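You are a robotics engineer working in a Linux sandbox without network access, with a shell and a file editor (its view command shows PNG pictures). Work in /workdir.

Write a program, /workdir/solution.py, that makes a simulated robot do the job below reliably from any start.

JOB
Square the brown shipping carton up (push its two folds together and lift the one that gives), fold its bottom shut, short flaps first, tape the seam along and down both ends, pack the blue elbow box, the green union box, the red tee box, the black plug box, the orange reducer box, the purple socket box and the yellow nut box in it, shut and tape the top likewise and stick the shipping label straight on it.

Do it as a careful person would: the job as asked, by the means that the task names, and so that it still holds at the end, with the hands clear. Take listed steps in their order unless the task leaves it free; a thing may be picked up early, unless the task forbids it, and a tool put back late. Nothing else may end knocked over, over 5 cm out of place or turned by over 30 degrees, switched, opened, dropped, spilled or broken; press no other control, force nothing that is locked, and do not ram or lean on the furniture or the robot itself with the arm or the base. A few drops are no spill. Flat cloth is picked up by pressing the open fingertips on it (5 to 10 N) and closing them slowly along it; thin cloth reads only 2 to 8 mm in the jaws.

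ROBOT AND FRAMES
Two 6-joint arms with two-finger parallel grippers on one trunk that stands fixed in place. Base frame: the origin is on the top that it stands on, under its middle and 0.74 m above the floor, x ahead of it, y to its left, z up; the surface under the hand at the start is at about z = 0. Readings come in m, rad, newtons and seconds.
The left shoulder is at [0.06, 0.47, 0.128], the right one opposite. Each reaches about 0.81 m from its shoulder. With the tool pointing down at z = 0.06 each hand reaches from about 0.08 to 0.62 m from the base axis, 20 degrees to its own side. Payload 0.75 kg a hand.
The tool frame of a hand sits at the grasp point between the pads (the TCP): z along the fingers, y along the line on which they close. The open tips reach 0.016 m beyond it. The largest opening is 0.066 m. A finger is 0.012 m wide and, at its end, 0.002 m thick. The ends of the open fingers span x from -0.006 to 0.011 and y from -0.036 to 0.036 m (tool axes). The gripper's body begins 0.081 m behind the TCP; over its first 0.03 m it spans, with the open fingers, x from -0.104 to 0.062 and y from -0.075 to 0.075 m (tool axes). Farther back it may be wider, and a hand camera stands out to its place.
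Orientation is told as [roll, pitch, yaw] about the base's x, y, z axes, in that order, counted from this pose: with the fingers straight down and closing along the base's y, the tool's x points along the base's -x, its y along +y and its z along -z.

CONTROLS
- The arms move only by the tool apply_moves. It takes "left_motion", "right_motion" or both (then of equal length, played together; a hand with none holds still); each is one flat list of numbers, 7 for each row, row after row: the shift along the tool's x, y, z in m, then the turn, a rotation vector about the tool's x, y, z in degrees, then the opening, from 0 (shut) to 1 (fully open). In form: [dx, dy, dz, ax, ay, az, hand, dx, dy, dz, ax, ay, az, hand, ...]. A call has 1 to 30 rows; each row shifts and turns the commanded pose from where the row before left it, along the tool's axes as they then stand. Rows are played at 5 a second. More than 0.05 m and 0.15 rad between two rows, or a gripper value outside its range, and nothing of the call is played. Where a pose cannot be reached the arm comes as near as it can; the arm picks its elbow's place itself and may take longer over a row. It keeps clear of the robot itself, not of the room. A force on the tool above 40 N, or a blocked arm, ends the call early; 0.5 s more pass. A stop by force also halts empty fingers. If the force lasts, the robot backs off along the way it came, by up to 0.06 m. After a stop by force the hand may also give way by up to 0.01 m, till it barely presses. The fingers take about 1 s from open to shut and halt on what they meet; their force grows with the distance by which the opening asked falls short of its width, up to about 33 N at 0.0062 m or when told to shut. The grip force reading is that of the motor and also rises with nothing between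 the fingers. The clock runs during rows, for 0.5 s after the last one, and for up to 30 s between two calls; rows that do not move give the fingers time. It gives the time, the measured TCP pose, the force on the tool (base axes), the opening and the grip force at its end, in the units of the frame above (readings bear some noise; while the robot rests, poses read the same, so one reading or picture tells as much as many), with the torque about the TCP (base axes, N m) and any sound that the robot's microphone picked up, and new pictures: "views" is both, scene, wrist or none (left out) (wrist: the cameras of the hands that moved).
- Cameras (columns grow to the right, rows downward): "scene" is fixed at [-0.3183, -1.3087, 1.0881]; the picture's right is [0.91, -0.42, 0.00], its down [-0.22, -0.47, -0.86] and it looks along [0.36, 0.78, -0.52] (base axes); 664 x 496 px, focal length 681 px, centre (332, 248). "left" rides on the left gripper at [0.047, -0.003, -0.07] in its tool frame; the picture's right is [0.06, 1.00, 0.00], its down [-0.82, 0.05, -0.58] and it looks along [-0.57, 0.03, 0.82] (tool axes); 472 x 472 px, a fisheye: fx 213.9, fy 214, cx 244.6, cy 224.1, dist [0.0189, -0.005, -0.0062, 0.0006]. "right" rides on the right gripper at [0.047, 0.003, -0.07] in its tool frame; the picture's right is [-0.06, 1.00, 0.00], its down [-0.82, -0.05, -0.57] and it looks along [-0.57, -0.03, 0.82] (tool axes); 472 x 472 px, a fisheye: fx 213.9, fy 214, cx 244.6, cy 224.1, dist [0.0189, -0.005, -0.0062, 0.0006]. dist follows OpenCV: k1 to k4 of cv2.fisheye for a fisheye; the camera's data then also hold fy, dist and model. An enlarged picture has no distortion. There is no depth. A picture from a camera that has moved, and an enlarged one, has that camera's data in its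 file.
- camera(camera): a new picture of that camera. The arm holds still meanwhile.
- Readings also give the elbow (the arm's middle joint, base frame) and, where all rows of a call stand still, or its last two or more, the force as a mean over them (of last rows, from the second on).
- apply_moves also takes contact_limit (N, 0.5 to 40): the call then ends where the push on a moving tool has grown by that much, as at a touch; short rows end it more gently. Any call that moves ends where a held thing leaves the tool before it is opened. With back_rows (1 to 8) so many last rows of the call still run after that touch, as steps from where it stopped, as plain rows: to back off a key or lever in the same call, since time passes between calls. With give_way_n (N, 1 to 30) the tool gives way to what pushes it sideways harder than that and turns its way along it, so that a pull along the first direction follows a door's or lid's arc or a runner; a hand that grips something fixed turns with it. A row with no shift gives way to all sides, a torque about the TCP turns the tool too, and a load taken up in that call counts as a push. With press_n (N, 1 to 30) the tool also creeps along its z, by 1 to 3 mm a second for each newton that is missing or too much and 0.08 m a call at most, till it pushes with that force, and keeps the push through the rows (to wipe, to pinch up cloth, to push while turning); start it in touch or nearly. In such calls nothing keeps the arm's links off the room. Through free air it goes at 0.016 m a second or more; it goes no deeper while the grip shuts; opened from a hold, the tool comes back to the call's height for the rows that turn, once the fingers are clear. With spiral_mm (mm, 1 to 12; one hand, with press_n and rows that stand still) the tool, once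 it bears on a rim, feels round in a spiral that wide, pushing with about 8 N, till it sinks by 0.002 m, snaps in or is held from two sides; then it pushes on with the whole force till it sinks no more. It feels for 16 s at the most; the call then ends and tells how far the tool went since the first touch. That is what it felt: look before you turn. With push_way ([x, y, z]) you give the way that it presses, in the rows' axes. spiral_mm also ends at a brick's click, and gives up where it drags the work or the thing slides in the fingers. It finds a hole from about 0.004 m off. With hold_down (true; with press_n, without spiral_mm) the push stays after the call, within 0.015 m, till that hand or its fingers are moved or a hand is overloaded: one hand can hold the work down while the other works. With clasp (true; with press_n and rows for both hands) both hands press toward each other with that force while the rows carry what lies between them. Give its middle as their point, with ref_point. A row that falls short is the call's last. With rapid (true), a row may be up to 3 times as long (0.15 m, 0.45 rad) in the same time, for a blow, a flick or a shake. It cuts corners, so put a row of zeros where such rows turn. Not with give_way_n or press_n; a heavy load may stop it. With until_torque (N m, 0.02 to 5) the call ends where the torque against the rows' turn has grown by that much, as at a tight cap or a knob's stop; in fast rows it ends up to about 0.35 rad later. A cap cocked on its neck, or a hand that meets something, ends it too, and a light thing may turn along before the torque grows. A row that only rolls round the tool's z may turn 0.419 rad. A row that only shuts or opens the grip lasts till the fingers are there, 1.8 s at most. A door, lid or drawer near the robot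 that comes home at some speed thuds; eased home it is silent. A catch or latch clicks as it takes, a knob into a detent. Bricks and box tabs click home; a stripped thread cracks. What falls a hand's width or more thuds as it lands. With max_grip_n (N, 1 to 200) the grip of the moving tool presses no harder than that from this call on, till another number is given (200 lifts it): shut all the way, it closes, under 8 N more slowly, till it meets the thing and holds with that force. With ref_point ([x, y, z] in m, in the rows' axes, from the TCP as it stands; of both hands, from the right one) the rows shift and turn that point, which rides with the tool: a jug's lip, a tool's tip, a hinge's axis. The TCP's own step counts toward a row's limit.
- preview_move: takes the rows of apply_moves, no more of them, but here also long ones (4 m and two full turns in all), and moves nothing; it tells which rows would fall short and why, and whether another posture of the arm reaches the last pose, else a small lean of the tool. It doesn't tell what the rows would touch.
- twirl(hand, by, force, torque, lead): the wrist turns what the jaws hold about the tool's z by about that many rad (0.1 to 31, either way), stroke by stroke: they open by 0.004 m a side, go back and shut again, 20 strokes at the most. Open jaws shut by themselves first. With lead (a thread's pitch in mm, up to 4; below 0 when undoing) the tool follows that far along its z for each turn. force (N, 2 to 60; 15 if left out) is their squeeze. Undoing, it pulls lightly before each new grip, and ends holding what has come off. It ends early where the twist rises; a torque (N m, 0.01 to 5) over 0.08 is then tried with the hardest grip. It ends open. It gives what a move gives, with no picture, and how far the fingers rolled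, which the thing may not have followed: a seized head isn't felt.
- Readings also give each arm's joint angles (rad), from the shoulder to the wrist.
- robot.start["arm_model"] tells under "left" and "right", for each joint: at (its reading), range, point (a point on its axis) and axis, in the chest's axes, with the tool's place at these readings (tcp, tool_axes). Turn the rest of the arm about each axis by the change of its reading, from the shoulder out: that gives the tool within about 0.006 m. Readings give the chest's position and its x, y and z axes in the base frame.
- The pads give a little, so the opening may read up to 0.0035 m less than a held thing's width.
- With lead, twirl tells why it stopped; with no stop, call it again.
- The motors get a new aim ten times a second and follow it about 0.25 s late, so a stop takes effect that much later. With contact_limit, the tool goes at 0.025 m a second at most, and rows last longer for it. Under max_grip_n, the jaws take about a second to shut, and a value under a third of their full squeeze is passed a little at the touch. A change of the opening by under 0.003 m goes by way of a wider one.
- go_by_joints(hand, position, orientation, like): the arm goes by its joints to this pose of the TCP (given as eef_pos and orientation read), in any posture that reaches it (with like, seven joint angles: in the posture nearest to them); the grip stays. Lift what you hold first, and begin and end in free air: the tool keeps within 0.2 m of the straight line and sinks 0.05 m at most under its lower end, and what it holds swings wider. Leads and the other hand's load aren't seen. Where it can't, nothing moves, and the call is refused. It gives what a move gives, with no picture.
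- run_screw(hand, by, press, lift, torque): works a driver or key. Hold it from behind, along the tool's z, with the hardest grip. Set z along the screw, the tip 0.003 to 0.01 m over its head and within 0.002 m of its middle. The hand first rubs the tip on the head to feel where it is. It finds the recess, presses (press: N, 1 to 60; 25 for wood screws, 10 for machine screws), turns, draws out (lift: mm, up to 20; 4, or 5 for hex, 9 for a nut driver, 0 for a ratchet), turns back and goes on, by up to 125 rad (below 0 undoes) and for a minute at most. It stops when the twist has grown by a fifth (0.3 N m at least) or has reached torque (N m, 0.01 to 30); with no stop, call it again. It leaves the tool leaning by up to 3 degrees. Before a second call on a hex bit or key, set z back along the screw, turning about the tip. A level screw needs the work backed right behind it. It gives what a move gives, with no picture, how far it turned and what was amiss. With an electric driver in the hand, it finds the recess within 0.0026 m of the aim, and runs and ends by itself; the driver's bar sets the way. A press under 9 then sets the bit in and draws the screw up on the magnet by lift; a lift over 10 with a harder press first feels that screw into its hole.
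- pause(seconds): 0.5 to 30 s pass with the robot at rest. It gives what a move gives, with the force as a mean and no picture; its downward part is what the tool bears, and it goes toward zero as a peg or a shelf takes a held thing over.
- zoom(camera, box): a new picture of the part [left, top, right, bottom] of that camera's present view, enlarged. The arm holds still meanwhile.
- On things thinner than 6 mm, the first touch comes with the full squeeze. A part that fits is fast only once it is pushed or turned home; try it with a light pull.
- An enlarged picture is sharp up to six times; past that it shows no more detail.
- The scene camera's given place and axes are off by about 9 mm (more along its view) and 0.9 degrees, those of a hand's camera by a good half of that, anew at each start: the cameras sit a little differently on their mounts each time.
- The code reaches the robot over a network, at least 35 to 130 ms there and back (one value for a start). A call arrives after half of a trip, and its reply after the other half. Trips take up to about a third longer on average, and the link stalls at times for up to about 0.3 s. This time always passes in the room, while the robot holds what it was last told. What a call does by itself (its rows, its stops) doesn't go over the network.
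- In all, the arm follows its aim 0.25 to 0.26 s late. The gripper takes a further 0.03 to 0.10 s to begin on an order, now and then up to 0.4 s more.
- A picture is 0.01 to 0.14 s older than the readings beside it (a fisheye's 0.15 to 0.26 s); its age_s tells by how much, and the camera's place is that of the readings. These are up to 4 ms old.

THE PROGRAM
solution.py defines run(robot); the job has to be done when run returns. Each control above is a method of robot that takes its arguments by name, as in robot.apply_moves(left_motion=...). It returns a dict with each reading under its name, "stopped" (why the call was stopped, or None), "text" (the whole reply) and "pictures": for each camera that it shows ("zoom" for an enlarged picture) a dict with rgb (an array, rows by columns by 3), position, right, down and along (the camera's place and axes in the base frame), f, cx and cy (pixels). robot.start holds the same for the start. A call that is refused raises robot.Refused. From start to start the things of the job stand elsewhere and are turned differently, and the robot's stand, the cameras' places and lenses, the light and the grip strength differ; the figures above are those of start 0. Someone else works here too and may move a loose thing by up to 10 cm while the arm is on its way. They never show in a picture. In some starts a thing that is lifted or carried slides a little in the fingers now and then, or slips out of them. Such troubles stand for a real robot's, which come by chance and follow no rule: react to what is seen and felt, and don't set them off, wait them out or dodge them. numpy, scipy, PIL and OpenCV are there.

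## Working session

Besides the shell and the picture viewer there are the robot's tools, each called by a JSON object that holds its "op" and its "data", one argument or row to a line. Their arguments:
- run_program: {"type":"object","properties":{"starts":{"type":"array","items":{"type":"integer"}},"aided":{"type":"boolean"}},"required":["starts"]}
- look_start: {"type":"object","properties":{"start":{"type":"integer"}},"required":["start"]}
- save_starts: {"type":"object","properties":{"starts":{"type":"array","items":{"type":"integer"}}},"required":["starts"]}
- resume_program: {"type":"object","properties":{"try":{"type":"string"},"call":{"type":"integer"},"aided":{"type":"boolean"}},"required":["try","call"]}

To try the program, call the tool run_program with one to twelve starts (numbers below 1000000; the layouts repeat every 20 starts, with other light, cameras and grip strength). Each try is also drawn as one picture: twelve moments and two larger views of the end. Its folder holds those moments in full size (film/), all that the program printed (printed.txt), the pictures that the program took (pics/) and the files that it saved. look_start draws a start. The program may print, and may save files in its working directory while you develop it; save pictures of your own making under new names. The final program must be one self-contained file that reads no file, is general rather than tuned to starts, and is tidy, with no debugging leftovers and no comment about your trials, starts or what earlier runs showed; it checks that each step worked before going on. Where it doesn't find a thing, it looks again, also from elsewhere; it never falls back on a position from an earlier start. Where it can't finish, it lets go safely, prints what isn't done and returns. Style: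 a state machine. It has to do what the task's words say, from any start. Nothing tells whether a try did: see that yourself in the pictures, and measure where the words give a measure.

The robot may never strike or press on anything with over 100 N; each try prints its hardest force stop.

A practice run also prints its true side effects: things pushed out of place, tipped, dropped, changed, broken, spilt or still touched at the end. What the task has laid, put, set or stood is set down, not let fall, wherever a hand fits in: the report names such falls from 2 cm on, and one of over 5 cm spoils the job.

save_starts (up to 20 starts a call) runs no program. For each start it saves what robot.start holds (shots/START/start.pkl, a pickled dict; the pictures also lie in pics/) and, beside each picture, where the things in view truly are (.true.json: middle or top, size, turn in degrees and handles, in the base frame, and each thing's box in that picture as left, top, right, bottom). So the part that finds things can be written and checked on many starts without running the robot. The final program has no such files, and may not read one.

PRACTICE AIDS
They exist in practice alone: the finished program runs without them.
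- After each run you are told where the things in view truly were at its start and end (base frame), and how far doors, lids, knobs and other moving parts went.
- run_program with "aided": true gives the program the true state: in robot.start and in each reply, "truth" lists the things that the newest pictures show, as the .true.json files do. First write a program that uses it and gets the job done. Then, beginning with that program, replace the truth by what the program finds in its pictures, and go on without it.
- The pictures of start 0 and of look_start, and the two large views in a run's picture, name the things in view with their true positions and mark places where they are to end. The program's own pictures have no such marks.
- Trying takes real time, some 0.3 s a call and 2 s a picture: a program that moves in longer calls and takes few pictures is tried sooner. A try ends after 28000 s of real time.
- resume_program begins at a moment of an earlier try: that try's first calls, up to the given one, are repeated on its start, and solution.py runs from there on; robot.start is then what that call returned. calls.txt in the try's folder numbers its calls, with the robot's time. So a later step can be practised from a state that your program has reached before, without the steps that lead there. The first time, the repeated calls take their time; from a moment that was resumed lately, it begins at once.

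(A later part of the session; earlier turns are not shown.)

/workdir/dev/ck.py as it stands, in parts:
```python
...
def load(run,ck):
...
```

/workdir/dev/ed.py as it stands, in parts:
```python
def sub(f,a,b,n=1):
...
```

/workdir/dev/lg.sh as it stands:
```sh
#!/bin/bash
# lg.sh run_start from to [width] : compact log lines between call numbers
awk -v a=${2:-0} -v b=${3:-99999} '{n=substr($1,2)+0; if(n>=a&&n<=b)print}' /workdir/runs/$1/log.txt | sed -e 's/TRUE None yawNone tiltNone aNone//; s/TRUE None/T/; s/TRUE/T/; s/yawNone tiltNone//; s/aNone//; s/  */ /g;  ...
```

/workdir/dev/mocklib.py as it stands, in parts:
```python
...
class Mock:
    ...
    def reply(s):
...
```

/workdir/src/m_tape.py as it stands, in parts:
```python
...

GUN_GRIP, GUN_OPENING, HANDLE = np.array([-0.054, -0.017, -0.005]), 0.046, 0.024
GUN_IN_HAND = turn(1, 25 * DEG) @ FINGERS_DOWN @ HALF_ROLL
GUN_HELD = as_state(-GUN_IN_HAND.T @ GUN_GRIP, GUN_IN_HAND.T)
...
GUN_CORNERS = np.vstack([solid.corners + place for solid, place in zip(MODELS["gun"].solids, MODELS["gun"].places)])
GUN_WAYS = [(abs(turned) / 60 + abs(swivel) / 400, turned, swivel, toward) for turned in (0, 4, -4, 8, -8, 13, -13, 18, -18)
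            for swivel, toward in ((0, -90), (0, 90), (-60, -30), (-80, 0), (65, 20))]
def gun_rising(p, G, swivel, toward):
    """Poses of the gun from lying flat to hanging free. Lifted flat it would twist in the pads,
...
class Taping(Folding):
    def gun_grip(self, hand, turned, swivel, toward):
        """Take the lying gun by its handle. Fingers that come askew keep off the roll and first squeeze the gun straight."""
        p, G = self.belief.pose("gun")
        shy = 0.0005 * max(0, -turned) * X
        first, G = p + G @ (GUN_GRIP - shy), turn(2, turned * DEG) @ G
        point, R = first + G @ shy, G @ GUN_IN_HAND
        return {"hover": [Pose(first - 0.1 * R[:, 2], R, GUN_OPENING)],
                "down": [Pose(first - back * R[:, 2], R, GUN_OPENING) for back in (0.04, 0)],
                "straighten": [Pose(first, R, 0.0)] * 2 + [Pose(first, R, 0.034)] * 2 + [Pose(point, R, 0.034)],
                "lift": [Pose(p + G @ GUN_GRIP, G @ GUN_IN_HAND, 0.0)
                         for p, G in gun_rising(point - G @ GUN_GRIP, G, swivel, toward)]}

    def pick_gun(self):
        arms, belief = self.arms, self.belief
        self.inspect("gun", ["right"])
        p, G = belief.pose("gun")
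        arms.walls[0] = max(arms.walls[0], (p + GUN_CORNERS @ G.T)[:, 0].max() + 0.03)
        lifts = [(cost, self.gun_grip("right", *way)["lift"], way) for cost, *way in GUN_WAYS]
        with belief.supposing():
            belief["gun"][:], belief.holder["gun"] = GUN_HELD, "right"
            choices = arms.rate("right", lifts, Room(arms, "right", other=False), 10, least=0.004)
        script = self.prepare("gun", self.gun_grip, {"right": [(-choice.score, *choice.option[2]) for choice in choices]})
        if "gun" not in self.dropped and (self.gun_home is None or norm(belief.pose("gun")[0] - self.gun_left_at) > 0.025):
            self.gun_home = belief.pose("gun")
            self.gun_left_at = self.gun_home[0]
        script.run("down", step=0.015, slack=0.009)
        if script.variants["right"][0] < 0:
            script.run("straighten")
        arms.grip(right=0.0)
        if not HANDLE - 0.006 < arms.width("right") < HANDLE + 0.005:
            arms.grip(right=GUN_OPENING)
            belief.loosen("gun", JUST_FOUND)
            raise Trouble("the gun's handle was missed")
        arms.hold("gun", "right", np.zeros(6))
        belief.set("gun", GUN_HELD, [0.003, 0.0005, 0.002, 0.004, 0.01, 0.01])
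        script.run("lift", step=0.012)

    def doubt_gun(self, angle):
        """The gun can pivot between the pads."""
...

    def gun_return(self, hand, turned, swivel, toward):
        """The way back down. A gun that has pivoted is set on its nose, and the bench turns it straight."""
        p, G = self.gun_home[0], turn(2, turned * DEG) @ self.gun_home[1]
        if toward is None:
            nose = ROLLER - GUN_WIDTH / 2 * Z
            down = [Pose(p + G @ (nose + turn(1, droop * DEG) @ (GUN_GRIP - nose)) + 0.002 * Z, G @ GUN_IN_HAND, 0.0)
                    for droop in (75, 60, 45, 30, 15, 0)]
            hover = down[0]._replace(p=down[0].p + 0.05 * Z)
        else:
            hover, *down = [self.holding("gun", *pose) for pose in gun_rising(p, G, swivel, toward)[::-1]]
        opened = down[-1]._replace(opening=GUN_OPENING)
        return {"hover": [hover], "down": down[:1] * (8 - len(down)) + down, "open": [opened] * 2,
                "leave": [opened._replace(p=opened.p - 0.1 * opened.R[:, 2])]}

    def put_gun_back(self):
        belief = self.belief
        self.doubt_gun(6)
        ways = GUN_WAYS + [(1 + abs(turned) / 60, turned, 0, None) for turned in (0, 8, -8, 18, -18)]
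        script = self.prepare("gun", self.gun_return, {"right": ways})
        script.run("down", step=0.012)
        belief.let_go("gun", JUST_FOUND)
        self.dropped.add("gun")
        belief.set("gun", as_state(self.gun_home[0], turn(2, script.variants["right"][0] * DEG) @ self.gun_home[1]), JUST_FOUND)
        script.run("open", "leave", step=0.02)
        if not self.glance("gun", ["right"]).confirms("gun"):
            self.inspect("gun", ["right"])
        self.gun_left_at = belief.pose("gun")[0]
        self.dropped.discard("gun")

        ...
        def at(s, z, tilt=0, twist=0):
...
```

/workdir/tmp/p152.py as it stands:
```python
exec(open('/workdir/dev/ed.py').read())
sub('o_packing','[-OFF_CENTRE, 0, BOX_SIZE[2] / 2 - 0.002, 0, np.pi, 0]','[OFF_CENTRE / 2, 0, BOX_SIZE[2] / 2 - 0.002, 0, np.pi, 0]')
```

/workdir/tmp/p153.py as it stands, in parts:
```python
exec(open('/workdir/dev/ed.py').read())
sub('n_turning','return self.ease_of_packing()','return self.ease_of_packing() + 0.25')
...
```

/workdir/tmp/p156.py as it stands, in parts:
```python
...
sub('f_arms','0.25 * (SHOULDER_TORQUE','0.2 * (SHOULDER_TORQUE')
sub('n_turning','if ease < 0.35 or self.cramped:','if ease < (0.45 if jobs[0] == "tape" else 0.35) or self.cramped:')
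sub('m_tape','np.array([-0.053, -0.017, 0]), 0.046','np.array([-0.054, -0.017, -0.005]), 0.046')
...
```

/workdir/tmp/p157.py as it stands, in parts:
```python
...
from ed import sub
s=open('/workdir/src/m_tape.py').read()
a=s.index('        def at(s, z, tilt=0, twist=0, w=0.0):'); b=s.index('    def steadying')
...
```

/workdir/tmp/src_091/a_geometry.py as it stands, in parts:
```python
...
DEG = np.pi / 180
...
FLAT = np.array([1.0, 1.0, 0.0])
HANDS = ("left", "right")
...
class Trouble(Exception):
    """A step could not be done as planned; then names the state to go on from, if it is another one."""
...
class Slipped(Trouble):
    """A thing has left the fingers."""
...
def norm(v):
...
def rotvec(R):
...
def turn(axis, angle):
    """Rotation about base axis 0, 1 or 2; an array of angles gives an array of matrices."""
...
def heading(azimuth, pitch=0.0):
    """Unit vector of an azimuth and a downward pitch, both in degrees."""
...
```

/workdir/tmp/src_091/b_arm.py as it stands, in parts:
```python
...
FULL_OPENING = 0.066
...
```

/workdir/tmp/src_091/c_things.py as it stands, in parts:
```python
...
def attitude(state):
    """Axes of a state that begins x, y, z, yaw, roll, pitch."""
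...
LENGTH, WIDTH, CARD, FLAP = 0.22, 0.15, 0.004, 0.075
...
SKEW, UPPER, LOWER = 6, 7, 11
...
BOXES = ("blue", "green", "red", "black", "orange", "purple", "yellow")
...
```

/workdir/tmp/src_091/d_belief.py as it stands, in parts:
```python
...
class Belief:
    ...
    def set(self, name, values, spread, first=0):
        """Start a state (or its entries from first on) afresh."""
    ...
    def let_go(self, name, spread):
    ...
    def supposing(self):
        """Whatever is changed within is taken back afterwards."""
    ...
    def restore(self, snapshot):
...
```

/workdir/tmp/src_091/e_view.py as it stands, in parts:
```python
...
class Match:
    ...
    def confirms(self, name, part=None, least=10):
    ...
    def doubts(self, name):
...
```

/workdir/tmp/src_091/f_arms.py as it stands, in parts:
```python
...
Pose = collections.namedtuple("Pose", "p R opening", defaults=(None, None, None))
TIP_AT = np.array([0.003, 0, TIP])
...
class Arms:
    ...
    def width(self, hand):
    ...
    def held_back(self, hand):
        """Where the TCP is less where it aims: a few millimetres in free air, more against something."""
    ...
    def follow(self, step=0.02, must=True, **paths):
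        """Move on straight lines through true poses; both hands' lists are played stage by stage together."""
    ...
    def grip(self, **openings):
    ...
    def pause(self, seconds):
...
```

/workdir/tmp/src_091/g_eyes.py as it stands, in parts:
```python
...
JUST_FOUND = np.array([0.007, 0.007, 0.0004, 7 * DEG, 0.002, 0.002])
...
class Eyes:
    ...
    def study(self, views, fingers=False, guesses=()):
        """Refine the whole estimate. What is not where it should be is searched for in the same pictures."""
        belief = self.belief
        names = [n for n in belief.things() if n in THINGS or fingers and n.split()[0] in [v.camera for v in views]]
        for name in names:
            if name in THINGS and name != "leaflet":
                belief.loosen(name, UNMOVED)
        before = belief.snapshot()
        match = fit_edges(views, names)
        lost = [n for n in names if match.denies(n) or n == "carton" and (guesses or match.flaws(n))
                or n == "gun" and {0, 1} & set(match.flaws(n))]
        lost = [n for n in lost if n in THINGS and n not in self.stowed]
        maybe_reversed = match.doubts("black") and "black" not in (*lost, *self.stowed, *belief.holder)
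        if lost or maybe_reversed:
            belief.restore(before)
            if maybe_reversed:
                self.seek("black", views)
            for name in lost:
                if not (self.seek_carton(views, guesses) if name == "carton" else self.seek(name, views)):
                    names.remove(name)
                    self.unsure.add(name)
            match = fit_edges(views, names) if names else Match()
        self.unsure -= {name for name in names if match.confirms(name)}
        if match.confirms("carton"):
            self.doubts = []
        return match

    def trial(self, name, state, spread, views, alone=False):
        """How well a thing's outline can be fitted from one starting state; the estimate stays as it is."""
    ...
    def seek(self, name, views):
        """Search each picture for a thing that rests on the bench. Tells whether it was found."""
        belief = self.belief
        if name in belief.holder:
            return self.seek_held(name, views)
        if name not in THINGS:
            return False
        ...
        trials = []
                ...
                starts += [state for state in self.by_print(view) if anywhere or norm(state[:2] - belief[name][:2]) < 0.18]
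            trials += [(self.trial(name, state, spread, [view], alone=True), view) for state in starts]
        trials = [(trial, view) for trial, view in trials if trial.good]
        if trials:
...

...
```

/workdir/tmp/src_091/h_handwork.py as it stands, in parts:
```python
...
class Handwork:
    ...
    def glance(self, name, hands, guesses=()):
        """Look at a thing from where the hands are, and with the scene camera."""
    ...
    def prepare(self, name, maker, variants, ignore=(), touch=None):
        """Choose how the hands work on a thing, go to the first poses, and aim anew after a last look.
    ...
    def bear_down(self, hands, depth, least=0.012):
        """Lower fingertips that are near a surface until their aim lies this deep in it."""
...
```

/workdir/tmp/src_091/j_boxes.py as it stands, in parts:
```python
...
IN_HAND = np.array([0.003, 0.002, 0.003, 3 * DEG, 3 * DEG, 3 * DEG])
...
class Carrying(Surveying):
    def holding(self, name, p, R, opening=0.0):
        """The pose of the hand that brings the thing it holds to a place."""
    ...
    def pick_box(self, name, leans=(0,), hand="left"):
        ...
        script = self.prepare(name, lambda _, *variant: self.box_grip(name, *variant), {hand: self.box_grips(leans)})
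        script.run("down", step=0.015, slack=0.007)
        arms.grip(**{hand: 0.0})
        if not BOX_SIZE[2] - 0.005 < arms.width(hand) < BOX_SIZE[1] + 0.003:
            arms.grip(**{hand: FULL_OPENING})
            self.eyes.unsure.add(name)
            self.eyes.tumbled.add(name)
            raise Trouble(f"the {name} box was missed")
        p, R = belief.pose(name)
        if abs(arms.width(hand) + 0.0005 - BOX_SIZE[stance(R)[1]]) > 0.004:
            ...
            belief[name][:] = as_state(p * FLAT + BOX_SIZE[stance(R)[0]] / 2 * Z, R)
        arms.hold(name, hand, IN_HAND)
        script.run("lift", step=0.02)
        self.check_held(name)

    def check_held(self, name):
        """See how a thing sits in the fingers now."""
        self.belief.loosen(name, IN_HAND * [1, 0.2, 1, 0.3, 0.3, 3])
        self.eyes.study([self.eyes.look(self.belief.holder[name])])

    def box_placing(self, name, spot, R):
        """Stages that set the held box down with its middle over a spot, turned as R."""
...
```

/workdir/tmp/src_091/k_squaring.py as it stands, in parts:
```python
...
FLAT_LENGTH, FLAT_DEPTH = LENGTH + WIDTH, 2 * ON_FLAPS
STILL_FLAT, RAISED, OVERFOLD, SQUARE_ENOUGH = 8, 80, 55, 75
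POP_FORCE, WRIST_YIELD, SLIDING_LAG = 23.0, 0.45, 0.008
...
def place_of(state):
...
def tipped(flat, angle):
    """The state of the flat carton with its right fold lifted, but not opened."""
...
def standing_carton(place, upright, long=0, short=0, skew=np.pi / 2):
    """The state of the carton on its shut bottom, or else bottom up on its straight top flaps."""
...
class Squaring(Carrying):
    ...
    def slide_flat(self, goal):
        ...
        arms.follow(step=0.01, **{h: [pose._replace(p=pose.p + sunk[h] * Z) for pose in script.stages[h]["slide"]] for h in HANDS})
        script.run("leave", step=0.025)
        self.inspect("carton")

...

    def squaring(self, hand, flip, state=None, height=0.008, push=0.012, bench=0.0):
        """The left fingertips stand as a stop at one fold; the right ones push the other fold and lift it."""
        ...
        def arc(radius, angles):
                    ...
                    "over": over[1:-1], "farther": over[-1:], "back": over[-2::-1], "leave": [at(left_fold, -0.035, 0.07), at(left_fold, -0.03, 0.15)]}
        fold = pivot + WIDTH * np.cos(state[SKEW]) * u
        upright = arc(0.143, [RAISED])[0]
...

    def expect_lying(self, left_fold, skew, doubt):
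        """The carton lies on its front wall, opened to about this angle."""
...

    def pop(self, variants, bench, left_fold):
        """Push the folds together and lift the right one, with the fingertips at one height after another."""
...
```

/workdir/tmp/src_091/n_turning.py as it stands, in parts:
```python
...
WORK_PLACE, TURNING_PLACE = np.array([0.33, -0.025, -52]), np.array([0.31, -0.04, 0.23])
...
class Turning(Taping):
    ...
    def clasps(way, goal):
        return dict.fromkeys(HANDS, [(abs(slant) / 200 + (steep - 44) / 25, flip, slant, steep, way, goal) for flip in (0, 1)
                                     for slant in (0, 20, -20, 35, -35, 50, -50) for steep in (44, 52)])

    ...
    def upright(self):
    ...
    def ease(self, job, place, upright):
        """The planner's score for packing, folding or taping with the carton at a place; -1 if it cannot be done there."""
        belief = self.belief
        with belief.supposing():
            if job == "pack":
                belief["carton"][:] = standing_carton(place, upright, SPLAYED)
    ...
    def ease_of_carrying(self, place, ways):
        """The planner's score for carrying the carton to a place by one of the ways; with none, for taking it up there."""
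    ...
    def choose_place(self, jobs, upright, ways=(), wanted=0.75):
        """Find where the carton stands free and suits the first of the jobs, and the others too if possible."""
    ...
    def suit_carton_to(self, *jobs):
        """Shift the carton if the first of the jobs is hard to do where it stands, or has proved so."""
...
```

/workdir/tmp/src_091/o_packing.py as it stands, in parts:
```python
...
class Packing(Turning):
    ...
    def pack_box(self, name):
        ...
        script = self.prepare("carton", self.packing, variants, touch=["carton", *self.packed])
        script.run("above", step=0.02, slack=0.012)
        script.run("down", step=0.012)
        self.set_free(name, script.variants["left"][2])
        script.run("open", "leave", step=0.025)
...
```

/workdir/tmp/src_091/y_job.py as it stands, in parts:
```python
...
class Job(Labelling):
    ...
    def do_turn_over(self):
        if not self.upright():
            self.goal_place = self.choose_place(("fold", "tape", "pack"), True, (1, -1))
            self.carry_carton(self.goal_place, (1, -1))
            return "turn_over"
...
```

```bash
cd /workdir; grep -n "class Match" -A32 src/e_view.py; python3 - <<'E'
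import glob,re,collections
for d in sorted(glob.glob('/workdir/runs/091_*')):
    c=[];st=''
    for l in open(d+'/log.txt'):
        if '=====' in l: st=l.split()[3]
        if ' look ' in l:
            for n,g,s in re.findall(r'(blu|gre|red|bla|ora|pur|yel) (\d+)/(\d+)(?!\d|\[)',l):
                if int(s)>=30 and int(g)<0.7*int(s): c.append(f"{l.split()[0]}{st[:4]}:{n}{g}/{s}")
    print(d[-7:],len(c),' '.join(c[:14]))
E
```

```text
246:class Match:
247-    """Which outline points of a fit could be seen, and which of them met an edge in the picture."""
248-
249-    def __init__(self, name=(), part=(), counted=(), matched=()):
250-        self.name, self.part = np.array(name, str), np.array(part, int)
251-        self.counted, self.matched = np.array(counted, bool), np.array(matched, bool)
252-
253-    def tally(self, name, part=None):
254-        own = (self.name == name) & (self.part == (self.part if part is None else part))
255-        return int(self.counted[own].sum()), int(self.matched[own].sum())
256-
257-    def confirms(self, name, part=None, least=10):
258-        seen, matched = self.tally(name, part)
259-        return matched >= least and matched >= (0.4 if name == "label" else 0.6) * seen
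260-
261-    def denies(self, name, part=None):
262-        seen, matched = self.tally(name, part)
263-        return seen >= 14 and matched < (0.3 if name == "label" else 0.45) * seen
264-
265-    def doubts(self, name):
266-        seen, matched = self.tally(name)
267-        return seen >= 30 and matched < 0.75 * seen
268-
269-    def flaws(self, name):
270-        """The parts of a thing that are plainly in view and do not fit."""
271-        return [part for part in np.unique(self.part[self.name == name])
272-                if self.denies(name, part) and self.tally(name, part)[0] >= 16]
273-
274-
275-def fit_edges(views, names, rounds=4):
276-    """Refine the estimate with pictures (one per camera at the most) by the outlines of some things."""
277-    belief = views[0].belief
278-    start = belief.mean.copy()
start40 2 #404pack:gre29/44 #436pack:gre19/43
start41 8 #115make:pur24/37 #132squa:pur24/37 #155squa:pur24/37 #184squa:pur30/50 #201squa:pur30/50 #235squa:pur34/54 #239stan:pur25/41 #248stan:pur26/38
start42 2 #77make:ora22/33 #328chec:ora27/40
start43 7 #25surv:bla24/37 #417pack:blu14/35 #417pack:gre19/35 #420pack:blu13/32 #475pack:bla14/30 #480pack:gre37/54 #483pack:gre29/46
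start44 12 #61squa:ora25/38 #204chec:pur23/35 #208fold:ora21/32 #262chec:pur23/36 #327pack:gre46/84 #329pack:gre46/85 #341pack:gre46/84 #343pack:gre46/85 #354pack:gre46/85 #356pack:gre47/85 #367pack:gre47/85 #369pack:gre47/85
start45 2 #124make:ora21/31 #517pack:blu5/32
start46 0 
start48 5 #50make:blu64/96 #549spla:yel23/33 #585spla:yel22/32 #598spla:yel23/33 #618spla:yel22/32
start49 3 #186fold:yel17/30 #206fold:yel21/34 #434pack:red21/34
start51 2 #114make:red21/34 #173squa:gre22/32
start58 5 #194stan:ora20/31 #249fold:blu24/37 #258fold:ora25/36 #325turn:ora23/34 #346pack:yel22/32
start59 3 #386pack:ora20/30 #407pack:ora29/53 #423pack:ora18/32
```

```bash
cd /workdir; dev/lg.sh 091_start44 300 332 190; grep -n "def glance" -B1 -A3 src/h_handwork.py >/dev/null; sed -n 1,170p src/d_belief.py | grep -n "def " 
```

```text
#302 t667 look ls 0.2s car 271/292 blu 80/84[1,1,0] 
#303 t670 above l[-2 0 -2] w42 T [316 -36 56] yaw-54.0 tilt87 a87 bB87 bT-55 fB87 rB90
#304 t671 down l[-2 -1 2] w42 T [316 -36 56] yaw-54.0 tilt87 a87 bB87 fB87 lB90 rB90
#305 t672 open l[-3 -1 2] w54 T [311 -40 57] yaw-54.0 tilt93 a87 bB87 fB87 lB90 rB90
#306 t674 leave l[-2 0 -1] w54 T [311 -40 56] yaw-54.0 tilt93 a87 bT-54 fT-41
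#307 t674 look l 0.8s car 89/111 
#307 t674 ===== pack cpu 78 pics 110 real 923
#307 t674 go l 0.94 [-1, 0, 0.07] q[-0.1 -0.4 2.4 -0. 1.1 0.9]
#311 t680 look ls 0.2s car 17/26 
#312 t682 down l[-3 -1 -2] w66 T [311 -40 57] yaw-54.0 tilt93 a87 bT-54
#314 t685 lift l[-4 -1 -4] w34 T [311 -40 57] yaw-54.0 tilt93 a87 bT-54
#315 t685 look l 2.1s car 4/13 UNSURE ['green']
#315 t685 go l 0.23 ['green', (-0.028, 0.033), 0.01, -4, 3, 1] q[-1.1 0.5 0.9 0.1 1.3 1.4]
#316 t688 apply_moves STOP stopped in row 1 (left hand): the held thing left the tool;  stopped in row 1 (left hand): the held thing left the tool; 
#316 t688 TROUBLE check_loads:1310 < play:1297 < run_plan:1396 < <genexpr>:1385 < travel:1385 < go:1741 < prepare:1841 < pack_box:3075 < do_pack:3314 :: the green slipped out of the fingers
#316 t688 ===== recover cpu 80 pics 113 real 942
#317 t690 l[-1 1 0] w0 T yaw-54.0 tilt93 a87 bT-54
#317 t690 ===== pack cpu 80 pics 113 real 944
#317 t690 go l 0.97 q[-1.1 -0.1 1.7 -0. 1. 0. ] r 0.98 q[1.1 -0.3 1.9 -0. 1. 0. ]
#324 t697 found green [252 435 18] [30. 0. 0.]
#324 t697 look lrs 3.0s car 335/431 gun 9/15 lea 11/16 pur 15/22 
#324 t697 go l 0.97 [1, 0, 0.07] q[-0.2 -0.4 2.5 -0. 1.1 -0.7]
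#327 t704 look ls 0.1s gre 46/84 
#329 t704 look ls 0.1s gre 46/85 
#330 t707 apply_moves STOP stopped in row 5 (left hand): the force on the tool passed its limit at 48 N ();  stopped in row 5 (left hand): the force on the tool passed its limit at 48 N (); 
#330 t707 TROUBLE follow:1331 < run:1700 < script_run:3574 < pick_box:2069 < pack_box:3072 < do_pack:3314 :: a move was stopped: stopped in row 5 (left hand): the force on the tool passed it
#330 t707 ===== recover cpu 84 pics 120 real 970
#331 t708 down l[0 0 0] w66 T [311 -40 56] yaw-54.0 tilt93 a87 bT-54 fT-41
#331 t708 ===== pack cpu 84 pics 120 real 971
#331 t708 go l 0.97 q[-1.1 -0.1 1.7 0. 1. 0. ] r 0.86 q[0.7 -0.2 1.8 0.4 1.2 -0.8]
11:def twists(axes, points):
16:def free_twists(R, p):
24:    def __init__(self):
40:    def __getitem__(self, name):
43:    def __contains__(self, name):
46:    def things(self):
49:    def set(self, name, values, spread, first=0):
60:    def loosen(self, name, spread, first=0):
64:    def stretch(self, name, direction):
69:    def tie(self, name, eye, twists):
79:    def take_up(self, name, hand, spread):
85:    def let_go(self, name, spread):
89:    def held_by(self, hand):
92:    def spread(self, name):
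95:    def note_posture(self, hand, q):
105:    def joint_error(self, hand, q):
110:    def base(self, hand):
116:    def true_joints(self, hand):
119:    def tool(self, hand):
125:    def tool_twists(self, hand):
136:    def parts(self, name, state=None):
144:    def pose(self, name):
151:    def solids(self, names):
155:    def supposing(self):
164:    def snapshot(self):
167:    def restore(self, snapshot):
```

```bash
cd /workdir; dev/lg.sh 091_start48 288 325 200; cat src/l_flaps.py | sed -n 1,75p
```

```text
#292 t577 look lrs 0.3s car 287/320 
#292 t577 carton [305 -3 127] [-37 0 0] sk89 up[87 89 89 89] | T [304 -3 127] yaw-37.0 tilt90 a87 bB90 fB90 lB90 rB90
#292 t577 cover [1. 1. 1.]
#292 t577 ===== turn_over cpu 60 pics 109 real 781
#292 t577 place ('fold', 'tape', 'pack') [0.31 0. -42. ] [0.97, 0.73, 0.76] 28.7s
#292 t577 go l 0.35 [0, -50, 52, -1, [0.31, 0.0, -42.0]] q[-1.1 -0.3 2.4 -1.6 0.3 0.6] r 0.99 [0, 0, 44, -1, [0.31, 0.0, -42.0]] q[0.5 0.9 0.6 0.8 2. -1.8]
#296 t610 look lrs 0.3s car 311/357 lea 9/13 
#296 t610 carton [305 -3 127] [-37 0 0] sk89 up[87 89 89 88] | T [304 -3 127] yaw-37.0 tilt90 a87 lB90 rB90
#297 t613 meet l[-2 -1 -1] w66 r[0 -1 4] w66 T [304 -3 127] yaw-37.0 tilt90 a87 lB90 rB90
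#298 t614 squeeze l[-9 -1 -3] w66 r[8 -8 1] w66 T [303 -7 127] yaw-36.0 tilt90 a87 lB90 rB90
#301 t633 carry l[-1 1 1] w66 r[-3 3 23] w66 T [279 -30 82] yaw-70.0 tilt3 a87 lB90
#302 t634 apply_moves STOP stopped in row 3 (right hand): the force on the tool passed its limit at 42 N ();  stopped in row 3 (right hand): the force on the tool passed its limit at 42 N (); 
#302 t634 TROUBLE follow:1331 < run:1700 < script_run:3574 < carry_carton:2934 < do_turn_over:3293 :: a move was stopped: stopped in row 3 (right hand): the force on the tool passed its limit at 42 N 
#302 t634 ===== recover cpu 90 pics 112 real 868
#303 t635 down l[2 0 8] w66 T [276 -31 78] yaw-70.0 tilt0 a87 bT2
#304 t637 down r[-1 -1 8] w66 T [276 -31 78] yaw-70.0 tilt0 a87 bT2 lB90
#304 t637 ===== turn_over cpu 90 pics 112 real 872
#304 t637 go l 0.95 q[-1.1 -0.2 1.8 0. 1. -0. ] r 0.94 q[1.1 -0.2 1.8 -0. 1. 0. ]
#310 t645 look lrs 3.4s UNSURE ['carton']
#310 t645 go l 0.98 q[-1.4 -0. 1.7 0.4 1.2 -1. ] r 0.98 q[1.4 -0. 1.6 -0.4 1.2 1. ]
#314 t651 look lrs 1.8s car 172/230 
#314 t651 carton [301 -19 51] [-70 0 0] sk94 up[2 8 9 0] | T [276 -31 78] yaw-70.0 tilt0 a87 bB90 bT2 lB90 rB90
#314 t651 ===== splay cpu 96 pics 118 real 897
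#314 t651 go l 0.96 [1, -19, 55, -85] q[-0.9 0.3 1.3 -0.4 1.1 -2.4] r 0.97 [1, -19, 55, -85] q[1. 0. 1.7 0.4 0.9 2.4]
#320 t664 look lrs 2.9s car 91/184 
#320 t664 carton [305 -21 50] [-70 0 0] sk93 up[2 11 8 13] | T [276 -31 78] yaw-70.0 tilt0 a87 bB90 bT2 lB90 rB90
#323 t664 look lrs 2.6s UNSURE ['carton']
#323 t664 go l 0.96 q[-1.1 -0.2 1.8 0. 1. -0. ] r 0.97 q[1.1 -0.3 1.9 -0. 1. 0. ]
# ---------------------------------------------------------------- folding the flaps

END, HALF = (LENGTH + CARD) / 2, (WIDTH + CARD) / 2
OWN_LONG = {"left": BACK, "right": FRONT}
UPPER_FLAPS = [("carton", 4 + flap) for flap in range(4)]
SHORT_FLAPS = [UPPER_FLAPS[RIGHT], UPPER_FLAPS[LEFT]]
CREASED, TUCKED, SPRUNG_BACK, SPLAYED = 55, 86, 53, -47
JAMMED = 0.015  # a short flap that holds a hand back by more has met the walls of a skewed carton


def swung(fold, radius, offset):
    """How far inward and up from its hinge a point lies that is offset toward a folded flap's outer face."""
    s, c = np.sin(fold * DEG), np.cos(fold * DEG)
    return radius * s - offset * c, radius * c + offset * s


def finger_pose(point, which, R, flip, opening):
    """The pose that brings one fingertip to a point: that on the side -y of the axes R (which = 1), or the other (-1)."""
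    return tip_pose(point + which * (opening / 2 + 0.0015) * R[:, 1], rolled(R, flip), opening)


class Site:
    """A hand's frame at the standing carton: s runs along the seam, w across it, z up from the carton's middle.

    The right hand's frame is turned half round, so each hand has its own short flap at -s and its own long one at +w.
    """

    def __init__(self, state, hand):
        self.middle, self.R = state[:3].copy(), turn(2, state[3] + (hand == "right") * np.pi)

    def point(self, s, w, z):
        return self.middle + self.R @ [s, w, z]

    def top(self, s, w, height=0.0):
        """A point over the shut flaps."""
        return self.point(s, w, LONG_HINGE + CARD / 2 + height)

    def axes(self, azimuth, pitch, roll=0.0):
        return self.R @ turn(2, azimuth * DEG) @ turn(1, pitch * DEG) @ turn(0, roll * DEG) @ FINGERS_LEVEL

    def by_short(self, inward, up, w):
        return self.point(inward - END, w, SHORT_HINGE + 0.001 + up)

    def by_long(self, inward, up, s):
        return self.point(s, HALF - inward, LONG_HINGE + up)


class Folding(Squaring):
    def site(self, hand):
        return Site(self.belief["carton"], hand)

    def folds(self):
        """The folds of the upper long and short flaps, in degrees."""
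        upper = self.belief["carton"][UPPER:LOWER] / DEG
        return upper[[FRONT, BACK]], upper[[RIGHT, LEFT]]

    def expect_flaps(self, front=None, back=None, short=None, doubt=6, shift=0.005):
        """The flaps are about to be worked on and should end at these folds."""
        self.eyes.doubts = [self.belief["carton"].copy()]
        self.belief.loosen("carton", carton_noise(shift, 500 * shift, 400 * shift))
        for flap, fold in enumerate((front, short, back, short)):
            if fold is not None:
                self.belief.set("carton", [fold * DEG], [doubt * DEG], first=UPPER + flap)

    def review(self, hands=HANDS):
        """Look at the carton from where the hands have left it, and from farther off if that is not enough."""
        if not self.glance("carton", hands).confirms("carton"):
            self.inspect("carton", hands)

    def creasing(self, hand, flip, azimuth, roll, pitch):
        """The shut fingers fold a short flap flat, turned so that the hand passes between the long flaps."""
        site = self.site(hand)
        R = site.axes(azimuth, pitch, roll + 180 * flip)
        w = -np.clip((90 - self.belief["carton"][SKEW] / DEG) * 0.002, -0.012, 0.012)
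        first = self.folds()[1].min()
```

```bash
cd /workdir; cat > tmp/p159.py <<'E'
exec(open('/workdir/dev/ed.py').read())
# --- gun
sub('m_tape','np.array([-0.054, -0.017, -0.005])','np.array([-0.054, -0.017, -0.0035])')
sub('m_tape','GUN_WAYS = [(abs(turned) / 60','GUN_WAYS = [(abs(turned) / 45')
sub('m_tape','''        """Take the lying gun by its handle. Fingers that come askew keep off the roll and first squeeze the gun straight."""''',
'''        """Take the lying gun by its handle. Fingers that come askew keep off the roll until the gun lies straight."""''')
sub('m_tape','''                "straighten": [Pose(first, R, 0.0)] * 2 + [Pose(first, R, 0.034)] * 2 + [Pose(point, R, 0.034)],
''','''                "settle": [Pose(point, R, LOOSE_GRIP)],
''')
sub('m_tape','GUN_GRIP, GUN_OPENING, HANDLE = np.array([-0.054, -0.017, -0.0035]), 0.046, 0.024','GUN_GRIP, GUN_OPENING, LOOSE_GRIP, HANDLE = np.array([-0.054, -0.017, -0.0035]), 0.046, 0.034, 0.024')
sub('m_tape','''        script.run("down", step=0.015, slack=0.009)
        if script.variants["right"][0] < 0:
            script.run("straighten")
        arms.grip(right=0.0)
''','''        script.run("down", step=0.009, slack=0.009)
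        arms.grip(right=0.0)
        for _ in range(3):  # each squeeze turns the handle straighter between the pads, until it gets no thinner
            before = arms.width("right")
            arms.grip(right=LOOSE_GRIP)
            script.run("settle")
            arms.grip(right=0.0)
            if before - arms.width("right") < 0.0003:
                break
''')
s=open('/workdir/src/m_tape.py').read()
a=s.index('    def gun_return('); b=s.index('        script.run("down", step=0.012)\n        belief.let_go("gun"')
s=s[:a]+'''    def gun_return(self, hand, turned, swivel, toward, righted):
        """The way back down. A gun that has pivoted in the fingers can be left for the bench to turn straight."""
        state, down = self.belief["gun"], []
        pivot = rotvec(attitude(GUN_HELD) @ attitude(state).T)[1]
        corners = state[:3] + GUN_CORNERS @ attitude(state).T
        way = gun_rising(self.gun_home[0], turn(2, turned * DEG) @ self.gun_home[1], swivel, toward)
        for spared, pose in zip((0, 0, 0, 0, 0.2, 0.5, 0.8, 1), way):
            p, R, _ = self.holding("gun", *pose)
            R = R @ turn(1, -righted * pivot)
            down.insert(0, Pose(p + spared * max(0, -(p + corners @ R.T)[:, 2].min()) * Z, R, 0.0))
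        opened = down[-1]._replace(opening=GUN_OPENING)
        return {"hover": [down[0]._replace(p=down[0].p + 0.06 * Z)], "down": down, "open": [opened] * 2,
                "leave": [opened._replace(p=opened.p - 0.1 * opened.R[:, 2])]}

    def put_gun_back(self):
        belief = self.belief
        self.doubt_gun(8)
        self.glance("gun", ["right"])
        self.doubt_gun(4)
        ways = [(1.5 * cost + 0.1 * righted, *way, righted) for cost, *way in GUN_WAYS for righted in (0, 0.5, 1)]
        script = self.prepare("gun", self.gun_return, {"right": ways})
'''+s[b:]
open('/workdir/src/m_tape.py','w').write(s)
# --- boxes
sub('g_eyes','''        maybe_reversed = match.doubts("black") and "black" not in (*lost, *self.stowed, *belief.holder)
        if lost or maybe_reversed:
            belief.restore(before)
            if maybe_reversed:
                self.seek("black", views)
''','''        doubted = [n for n in BOXES if match.doubts(n) and n not in (*lost, *self.stowed, *belief.holder)]
        if lost or doubted:
            belief.restore(before)
            for name in doubted:
                self.seek(name, views)
''')
sub('g_eyes','''            trials += [(self.trial(name, state, spread, [view], alone=True), view) for state in starts]
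''','''            elif name in BOXES and name in belief:
                starts.append(belief[name].copy())
            trials += [(self.trial(name, state, spread, [view], alone=True), view) for state in starts]
''')
sub('j_boxes','''        script.run("down", step=0.015, slack=0.007)
        arms.grip(**{hand: 0.0})
''','''        self.eyes.unsure.add(name)
        script.run("down", step=0.015, slack=0.007)
        arms.grip(**{hand: 0.0})
''')
sub('j_boxes','''            arms.grip(**{hand: FULL_OPENING})
            self.eyes.unsure.add(name)
            self.eyes.tumbled.add(name)
''','''            arms.grip(**{hand: FULL_OPENING})
            self.eyes.tumbled.add(name)
''')
sub('j_boxes','''        arms.hold(name, hand, IN_HAND)
        script.run("lift", step=0.02)
        self.check_held(name)
''','''        arms.hold(name, hand, IN_HAND)
        self.eyes.unsure.discard(name)
        script.run("lift", step=0.02)
        if arms.width(hand) < arms.held_width[hand] - 0.003:
            arms.follow(step=0.01, must=False, **{hand: [Pose(arms.pose(hand).p - 0.042 * Z)]})
            belief.let_go(name, JUST_FOUND)
            arms.grip(**{hand: FULL_OPENING})
            raise Slipped(name)
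        self.check_held(name)
''')
sub('o_packing','''        script.run("above", step=0.02, slack=0.012)
        script.run("down", step=0.012)
''','''        script.run("above", step=0.02, slack=0.02)
        script.run("down", step=0.012, slack=0.02)
''')
# --- turning over
sub('n_turning','for steep in (44, 52)])','for steep in (44, 52)[:1 if way else 2]])')
sub('n_turning','''        """The planner's score for packing, folding or taping with the carton at a place; -1 if it cannot be done there."""
        belief = self.belief
        with belief.supposing():
''','''        """The planner's score for packing, turning, folding or taping with the carton at a place; -1 if there is no way."""
        belief = self.belief
        with belief.supposing():
            if job == "turn":
                belief["carton"][:] = standing_carton(place, upright, 90, 90)
                return self.ease_of_carrying(WORK_PLACE, (1, -1)) + 0.25
''')
sub('y_job','''        if not self.upright():
            self.goal_place =''','''        if not self.upright():
            self.suit_carton_to("turn")
            self.goal_place =''')
# --- squaring
s=open('/workdir/src/k_squaring.py').read()
a=s.index('        fold = pivot + WIDTH'); b=s.index('    def expect_lying')
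s=s[:a]+'''        fold, upright, skew = pivot + WIDTH * np.cos(state[SKEW]) * u, arc(0.143, [RAISED])[0], state[SKEW] / DEG
        lifting = arc(0.143, np.linspace(max(30, skew - 12), 70, 4))
        hover, *down = at(fold, 0.025, 0.07), at(fold, 0.025, 0.02), at(fold, 0.025, 0.0)
        pop = [at(fold, -0.012, 0.013), at(fold, -0.018, 0.053)]
        if skew > HALF_OPEN:
            hover, down = lifting[0]._replace(p=lifting[0].p + 0.06 * u + 0.04 * Z), [lifting[0]._replace(p=lifting[0].p + 0.02 * u)]
        return {"hover": [hover], "down": down, "pop": pop * (skew < STILL_FLAT), "raise": lifting, "brace": [upright],
                "over": [], "farther": [], "back": [], "away": [upright._replace(p=upright.p + 0.05 * u)],
                "leave": [upright._replace(p=upright.p + 0.06 * u + 0.04 * Z)]}

'''+s[b:]
a=s.index('    def pop('); b=s.index('        script.run("leave", step=0.025)\n        lying = self.expect_lying')
s=s[:a]+'''    def pop(self, left_fold):
        """Feel for the right fold, push it toward the left one and lift it, at one height after another."""
        arms, u = self.arms, heading(self.belief["carton"][3] / DEG)
        origin = arms.pose("right").p + arms.held_back("right")[2] * Z

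        def move(*places):
            arms.follow(step=0.005, right=[Pose(origin - along * u + z * Z) for along, z in places])
            return arms.held_back("right")

        free = move((0.004, 0.011), (0.008, 0.008)) @ u
        for touch in np.arange(0.012, 0.042, 0.004):
            yielded = move((touch, 0.008)) @ u - free
            if yielded > 0.003:
                break
        touch -= yielded
        for height in (0.0085, 0.0102, 0.0068, 0.005):
            move((touch - 0.012, height + 0.003), (touch - 0.012, height), (touch, height))
            push, rise, more = 0.008, 0.005, 0.0
            for _ in range(3):
                push, rise = push + more, rise + WRIST_YIELD * more
                sunk = -move((touch + push, height + rise))[2]
                more = min(0.026 - push, (POP_FORCE - arms.reply["right_contact_force"] @ u) / 1000)
                if more < 0.002:
                    break
                rise = sunk
            move(*((touch + push + on, height + rise + up) for on, up in ((0.001, 0.012), (0.003, 0.028), (0.006, 0.04))))
            lying = self.expect_lying(left_fold, 18, 5)
            self.glance("carton", ["right"], guesses=[lying(9), tipped(lying(2), 3), tipped(lying(2), 6)])
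            if self.belief["carton"][SKEW] > STILL_FLAT * DEG:
                return
            move((touch + 0.003, height + 0.01), (touch - 0.006, height + 0.002))
            self.expect_lying(left_fold, 2, 1)
        raise Trouble("the fold did not give")

    def square(self):
        """Push the folds together, lift the one that gives, and bend the walls past square so that they stay."""
        arms, belief = self.arms, self.belief
        script = self.prepare("carton", self.squaring, self.FLIPS)
        script.run("down")
        self.bear_down(HANDS if belief["carton"][SKEW] < HALF_OPEN * DEG else ["left"], 0.002)
        level = {h: (arms.pose(h).p + arms.pose(h).R @ TIP_AT + arms.held_back(h))[2] for h in HANDS}
        left_fold = (arms.pose("left").p + arms.pose("left").R @ TIP_AT) * FLAT
        if belief["carton"][SKEW] < STILL_FLAT * DEG:
            script = self.script(lambda h, flip: self.squaring(h, flip, bench=level[h]), script.variants)
            self.pop(left_fold)
        self.expect_lying(left_fold, RAISED, 10)
        script.run("raise", step=0.01)
        for hold in (0.5, 30, 30, 30, 30):
            script.run("brace", "over")
            if norm(arms.held_back("left")) < 0.015:
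                script.run("farther", step=0.005, must=False)
            arms.pause(hold)
            script.run("back", "away")
            if hold > 1:
                lying = self.expect_lying(left_fold, RAISED, 6)
                match = self.glance("carton", HANDS, guesses=[lying(65)])
                if match.confirms("carton") and belief["carton"][SKEW] > 81 * DEG:
                    break
'''+s[b:]
s=s.replace('def squaring(self, hand, flip, state=None, height=0.008, push=0.012, bench=0.0):','def squaring(self, hand, flip, state=None, bench=0.0):')
s=s.replace('STILL_FLAT, RAISED, OVERFOLD, SQUARE_ENOUGH = 8, 80, 55, 75','STILL_FLAT, HALF_OPEN, RAISED, OVERFOLD, SQUARE_ENOUGH = 8, 42, 80, 55, 75')
open('/workdir/src/k_squaring.py','w').write(s)
E
python3 tmp/p159.py && ./mk.sh 5
cat > tmp/t1.py <<'E'
exec(open('/workdir/dev/ck.py').read())
seen=set()
for f in sorted(glob.glob('/workdir/runs/0[89][14]_start*/ck_*_turn_over.pkl')):
    run,ck=f.split('/')[-2],f.split('/')[-1][3:-4]
    if run in seen: continue
    seen.add(run); j=load(run,ck); t=time.time(); pl=place_of(j.belief['carton']); e=j.ease('turn',pl,False); out=''
    if e<0.35:
        try: g=j.choose_place(('turn',),False,(0,)); out='-> %s %.2f'%(g,j.ease('turn',g,False))
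        except Trouble as x: out=str(x)
    print(run,pl,'%.2f'%e,out,'%.0fs'%(time.time()-t),flush=True)
E
python3 tmp/t1.py
```

```text
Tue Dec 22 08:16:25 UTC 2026
084_start20 [  0.3     0.002 -33.933] 0.13 -> [  0.33   0.02 -54.  ] 0.91 1s
084_start22 [  0.345  -0.017 -39.031] -0.75 -> [  0.31   0.   -54.  ] 0.60 35s
084_start23 [  0.311  -0.025 -53.08 ] 0.79  0s
084_start30 [  0.327  -0.037 -43.808] 0.95  0s
084_start31 [  0.331  -0.026 -36.747] -0.75 -> [  0.33  -0.02 -54.  ] 1.02 1s
084_start32 [  0.328  -0.017 -34.023] -0.75 -> [  0.33   0.   -54.  ] 0.89 1s
084_start33 [  0.326  -0.037 -45.22 ] 0.95  0s
084_start34 [  0.333  -0.008 -41.229] -0.75 -> [  0.33   0.   -54.  ] 0.69 27s
084_start35 [  0.326  -0.033 -40.881] 0.72  0s
084_start38 [  0.329  -0.016 -43.31 ] -0.75 -> [  0.33   0.   -54.  ] 0.34 37s
084_start39 [  0.313  -0.05  -39.949] 0.65  0s
091_start40 [  0.354   0.002 -42.338] -0.75 -> [  0.33   0.02 -54.  ] 1.03 1s
091_start42 [  0.313  -0.001 -42.349] -0.75 -> [  0.31   0.   -54.  ] 0.60 38s
091_start43 [  0.306  -0.071 -40.856] 0.51  0s
091_start44 [  0.314  -0.046 -36.782] 0.16 -> [  0.31  -0.02 -54.  ] 0.94 1s
091_start45 [  0.326  -0.041 -32.365] -0.75 -> [  0.33  -0.02 -54.  ] 1.02 1s
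091_start48 [  0.305  -0.003 -37.222] 0.32 -> [  0.31   0.   -54.  ] 1.02 1s
091_start49 [  0.336  -0.03  -38.377] 0.18 -> [  0.33   0.   -54.  ] 1.02 1s
091_start58 [  0.331  -0.001 -42.483] -0.75 -> [  0.33   0.   -54.  ] 0.32 37s
091_start59 [  0.315  -0.052 -47.684] 0.95  0s
```

```bash
cd /workdir; for d in runs/0[789]*_start*; do awk -v d=$(basename $d) '/===== turn_over/{f=1} /===== splay/{f=0} f&&/ go l .*\[[01], -?[0-9]+, (44|52), -?1,/{g=$0; sub(/.* go /,"",g); gsub(/q\[[^]]*\]/,"",g)} f&&/ carry /{c=$0; sub(/.*carry/,"",c); print d, g, c}' $d/log.txt; done | sed -E 's/, \[0\.[0-9]+, -?0\.[0-9]+, (-?[0-9.]+)\]/ >\1/g; s/w66//g; s/ a[0-9]+ .*//; s/TRUE \[[^]]*\]//; s/ +/ /g' | cut -c1-170
```

```text
071_start7 l[-1 4 -3] r[ 10 -13 -4] yaw-66.0 tilt87
071_start7 yaw-66.0 tilt87
079_start7 l[-1 3 -2] w65 r[ 10 -14 -5] yaw-66.0 tilt83
080_start1 l[-5 3 -4] r[ 9 -11 -4] yaw-65.0 tilt88
080_start2 l[-3 1 -3] r[ 9 -13 -5] yaw-49.0 tilt88
080_start3 l[-3 2 -4] r[ 9 -17 -2] yaw-65.0 tilt89
080_start5 l[-5 0 -5] r[ 10 -15 -2] yaw-50.0 tilt89
080_start8 l[-1 -1 -4] r[ 12 -14 -4] w65 yaw-50.0 tilt90
083_start10 l 0.70 [0, -50, 44, -1 >-46.0] r 0.99 [0, 0, 44, -1 >-46.0] l[-8 -1 -3] r[ 11 -13 -5] yaw-50.0 tilt89
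083_start11 l 0.69 [1, -50, 44, 1 >-50.0] r 0.45 [1, 0, 44, 1 >-50.0] l[-4 1 -5] r[ 12 -14 -2] yaw-54.0 tilt89
083_start12 l 0.69 [1, -50, 44, 1 >-46.0] r 0.97 [1, 0, 44, 1 >-46.0] l[-3 3 -3] r[ 8 -16 -5] yaw-48.0 tilt87
083_start14 l 0.69 [1, -50, 44, 1 >-46.0] r 0.53 [1, 0, 44, 1 >-46.0] l[-6 3 -3] r[ 8 -14 -3] yaw-50.0 tilt88
083_start15 l 0.46 [1, -50, 44, 1 >-46.0] r 0.39 [1, 20, 52, 1 >-46.0] l[-3 1 -4] r[ 9 -8 -3] yaw-50.0 tilt91
083_start16 l 0.69 [1, -50, 44, -1 >-42.0] r 0.24 [0, 20, 44, -1 >-42.0] l[-6 0 -4] r[ 12 -13 -6] yaw-43.0 tilt90
083_start17 l 0.70 [1, -50, 44, -1 >-46.0] r 0.83 [0, 0, 44, -1 >-46.0] l[-5 2 -6] r[11 -9 -5] yaw-50.0 tilt88
083_start18 l 0.70 [1, -50, 44, -1 >-46.0] r 0.62 [0, 0, 44, -1 >-46.0] l[-5 -1 -4] r[ 10 -13 -4] yaw-50.0 tilt89
083_start19 l 0.87 [0, -20, 44, -1 >-66.0] r 0.77 [1, 20, 44, -1 >-66.0] l[-2 6 -6] r[ 11 -12 -3] yaw-68.0 tilt89
084_start20 l 0.44 [0, -35, 44, -1 >-46.0] r 0.88 [0, 20, 44, -1 >-46.0] l[-2 1 -6] r[ 12 -11 -4] yaw-49.0 tilt89
084_start22 l 0.70 [1, -50, 44, -1 >-42.0] r 0.64 [0, 20, 44, -1 >-42.0] l[-2 -3 -2] r[ 15 -15 -2] yaw-45.0 tilt89
084_start23 l 0.62 [0, -50, 44, -1 >-62.0] r 0.98 [0, 0, 44, -1 >-62.0] l[-2 3 -4] r[ 8 -13 -6] yaw-61.0 tilt86
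084_start30 l 0.70 [0, -50, 44, 1 >-46.0] r 0.97 [1, 0, 44, 1 >-46.0] l[-5 1 -3] r[ 9 -12 -4] yaw-50.0 tilt88
084_start31 l 0.38 [1, -50, 52, -1 >-46.0] r 0.70 [1, 20, 44, -1 >-46.0] l[-5 3 -3] r[ 9 -8 0] yaw-49.0 tilt72
084_start32 l 0.06 [0, -50, 52, -1 >-46.0] r 0.47 [0, 20, 44, -1 >-46.0] l[-5 1 -1] r[ 9 -8 -2] yaw-50.0 tilt136
084_start33 l 0.70 [1, -50, 44, -1 >-46.0] r 0.82 [1, 20, 44, -1 >-46.0] l[-5 0 -3] r[ 12 -12 -3] yaw-50.0 tilt89
084_start34 l 0.69 [1, -50, 44, 1 >-46.0] r 0.44 [1, 0, 52, 1 >-46.0] l[-3 4 -2] r[ 12 -11 -3] yaw-50.0 tilt89
084_start35 l 0.70 [1, -50, 44, -1 >-50.0] r 0.37 [0, 0, 44, -1 >-50.0] l[-6 0 -3] r[ 8 -10 -3] yaw-54.0 tilt88
084_start38 l 0.70 [1, -50, 44, -1 >-46.0] r 0.63 [0, 0, 44, -1 >-46.0] l[-5 1 -5] r[ 9 -13 -2] yaw-50.0 tilt86
084_start39 l 0.81 [0, -20, 44, -1 >-66.0] r 0.82 [1, 20, 44, -1 >-66.0] l[-3 4 -5] r[10 -9 -4] yaw-68.0 tilt89
091_start40 l 0.70 [0, -50, 44, 1 >-38.0] r 0.87 [1, 20, 44, 1 >-38.0] l[-6 1 -2] r[ 9 -10 -3] yaw-40.0 tilt90
091_start42 l 0.70 [1, -50, 44, -1 >-42.0] r 0.64 [0, 0, 44, -1 >-42.0] l[-6 1 -3] r[ 7 -12 -3] w65 yaw-43.0 tilt86
091_start43 l 0.38 [1, -50, 52, -1 >-42.0] r 0.70 [1, 20, 44, -1 >-42.0] l[ 3 -2 4] yaw-59.0 tilt91
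091_start43 l 0.38 [1, -50, 52, -1 >-42.0] r 0.70 [1, 20, 44, -1 >-42.0] r[-2 -3 10] yaw-56.0 tilt90
091_start43 l 0.70 [1, -50, 44, 1 >-46.0] r 0.96 [1, 0, 44, 1 >-46.0] l[-4 3 -4] r[ 11 -10 -4] yaw-49.0 tilt88
091_start44 l 0.17 [0, -50, 52, -1 >-50.0] r 0.99 [0, 0, 44, -1 >-50.0] l[-7 -1 -4] r[ 7 -13 -4] yaw-53.0 tilt116
091_start45 l 0.19 [0, -35, 44, -1 >-42.0] r 0.72 [0, 20, 44, -1 >-42.0] l[-4 -1 -4] r[ 14 -14 -4] yaw-45.0 tilt89
091_start48 l 0.35 [0, -50, 52, -1 >-42.0] r 0.99 [0, 0, 44, -1 >-42.0] l[-1 1 1] r[-3 3 23] yaw-70.0 tilt3
091_start49 l 0.49 [0, -50, 44, 1 >-46.0] r 0.62 [1, 20, 44, 1 >-46.0] l[-5 1 -6] r[ 13 -14 -2] yaw-50.0 tilt89
091_start58 l 0.70 [1, -50, 44, -1 >-38.0] r 0.55 [0, 0, 44, -1 >-38.0] l[-6 1 -3] r[ 13 -11 -4] yaw-39.0 tilt89
091_start59 l 0.70 [1, -50, 44, -1 >-46.0] r 0.97 [0, 0, 44, -1 >-46.0] l[-5 2 -5] r[ 11 -12 -6] yaw-50.0 tilt87awk: fatal: cannot open file `runs/074_start7/log.txt' for reading: No such file or directory
awk: fatal: cannot open file `runs/081_start0/log.txt' for reading: No such file or directory
awk: fatal: cannot open file `runs/082_start16/log.txt' for reading: No such file or directory
```

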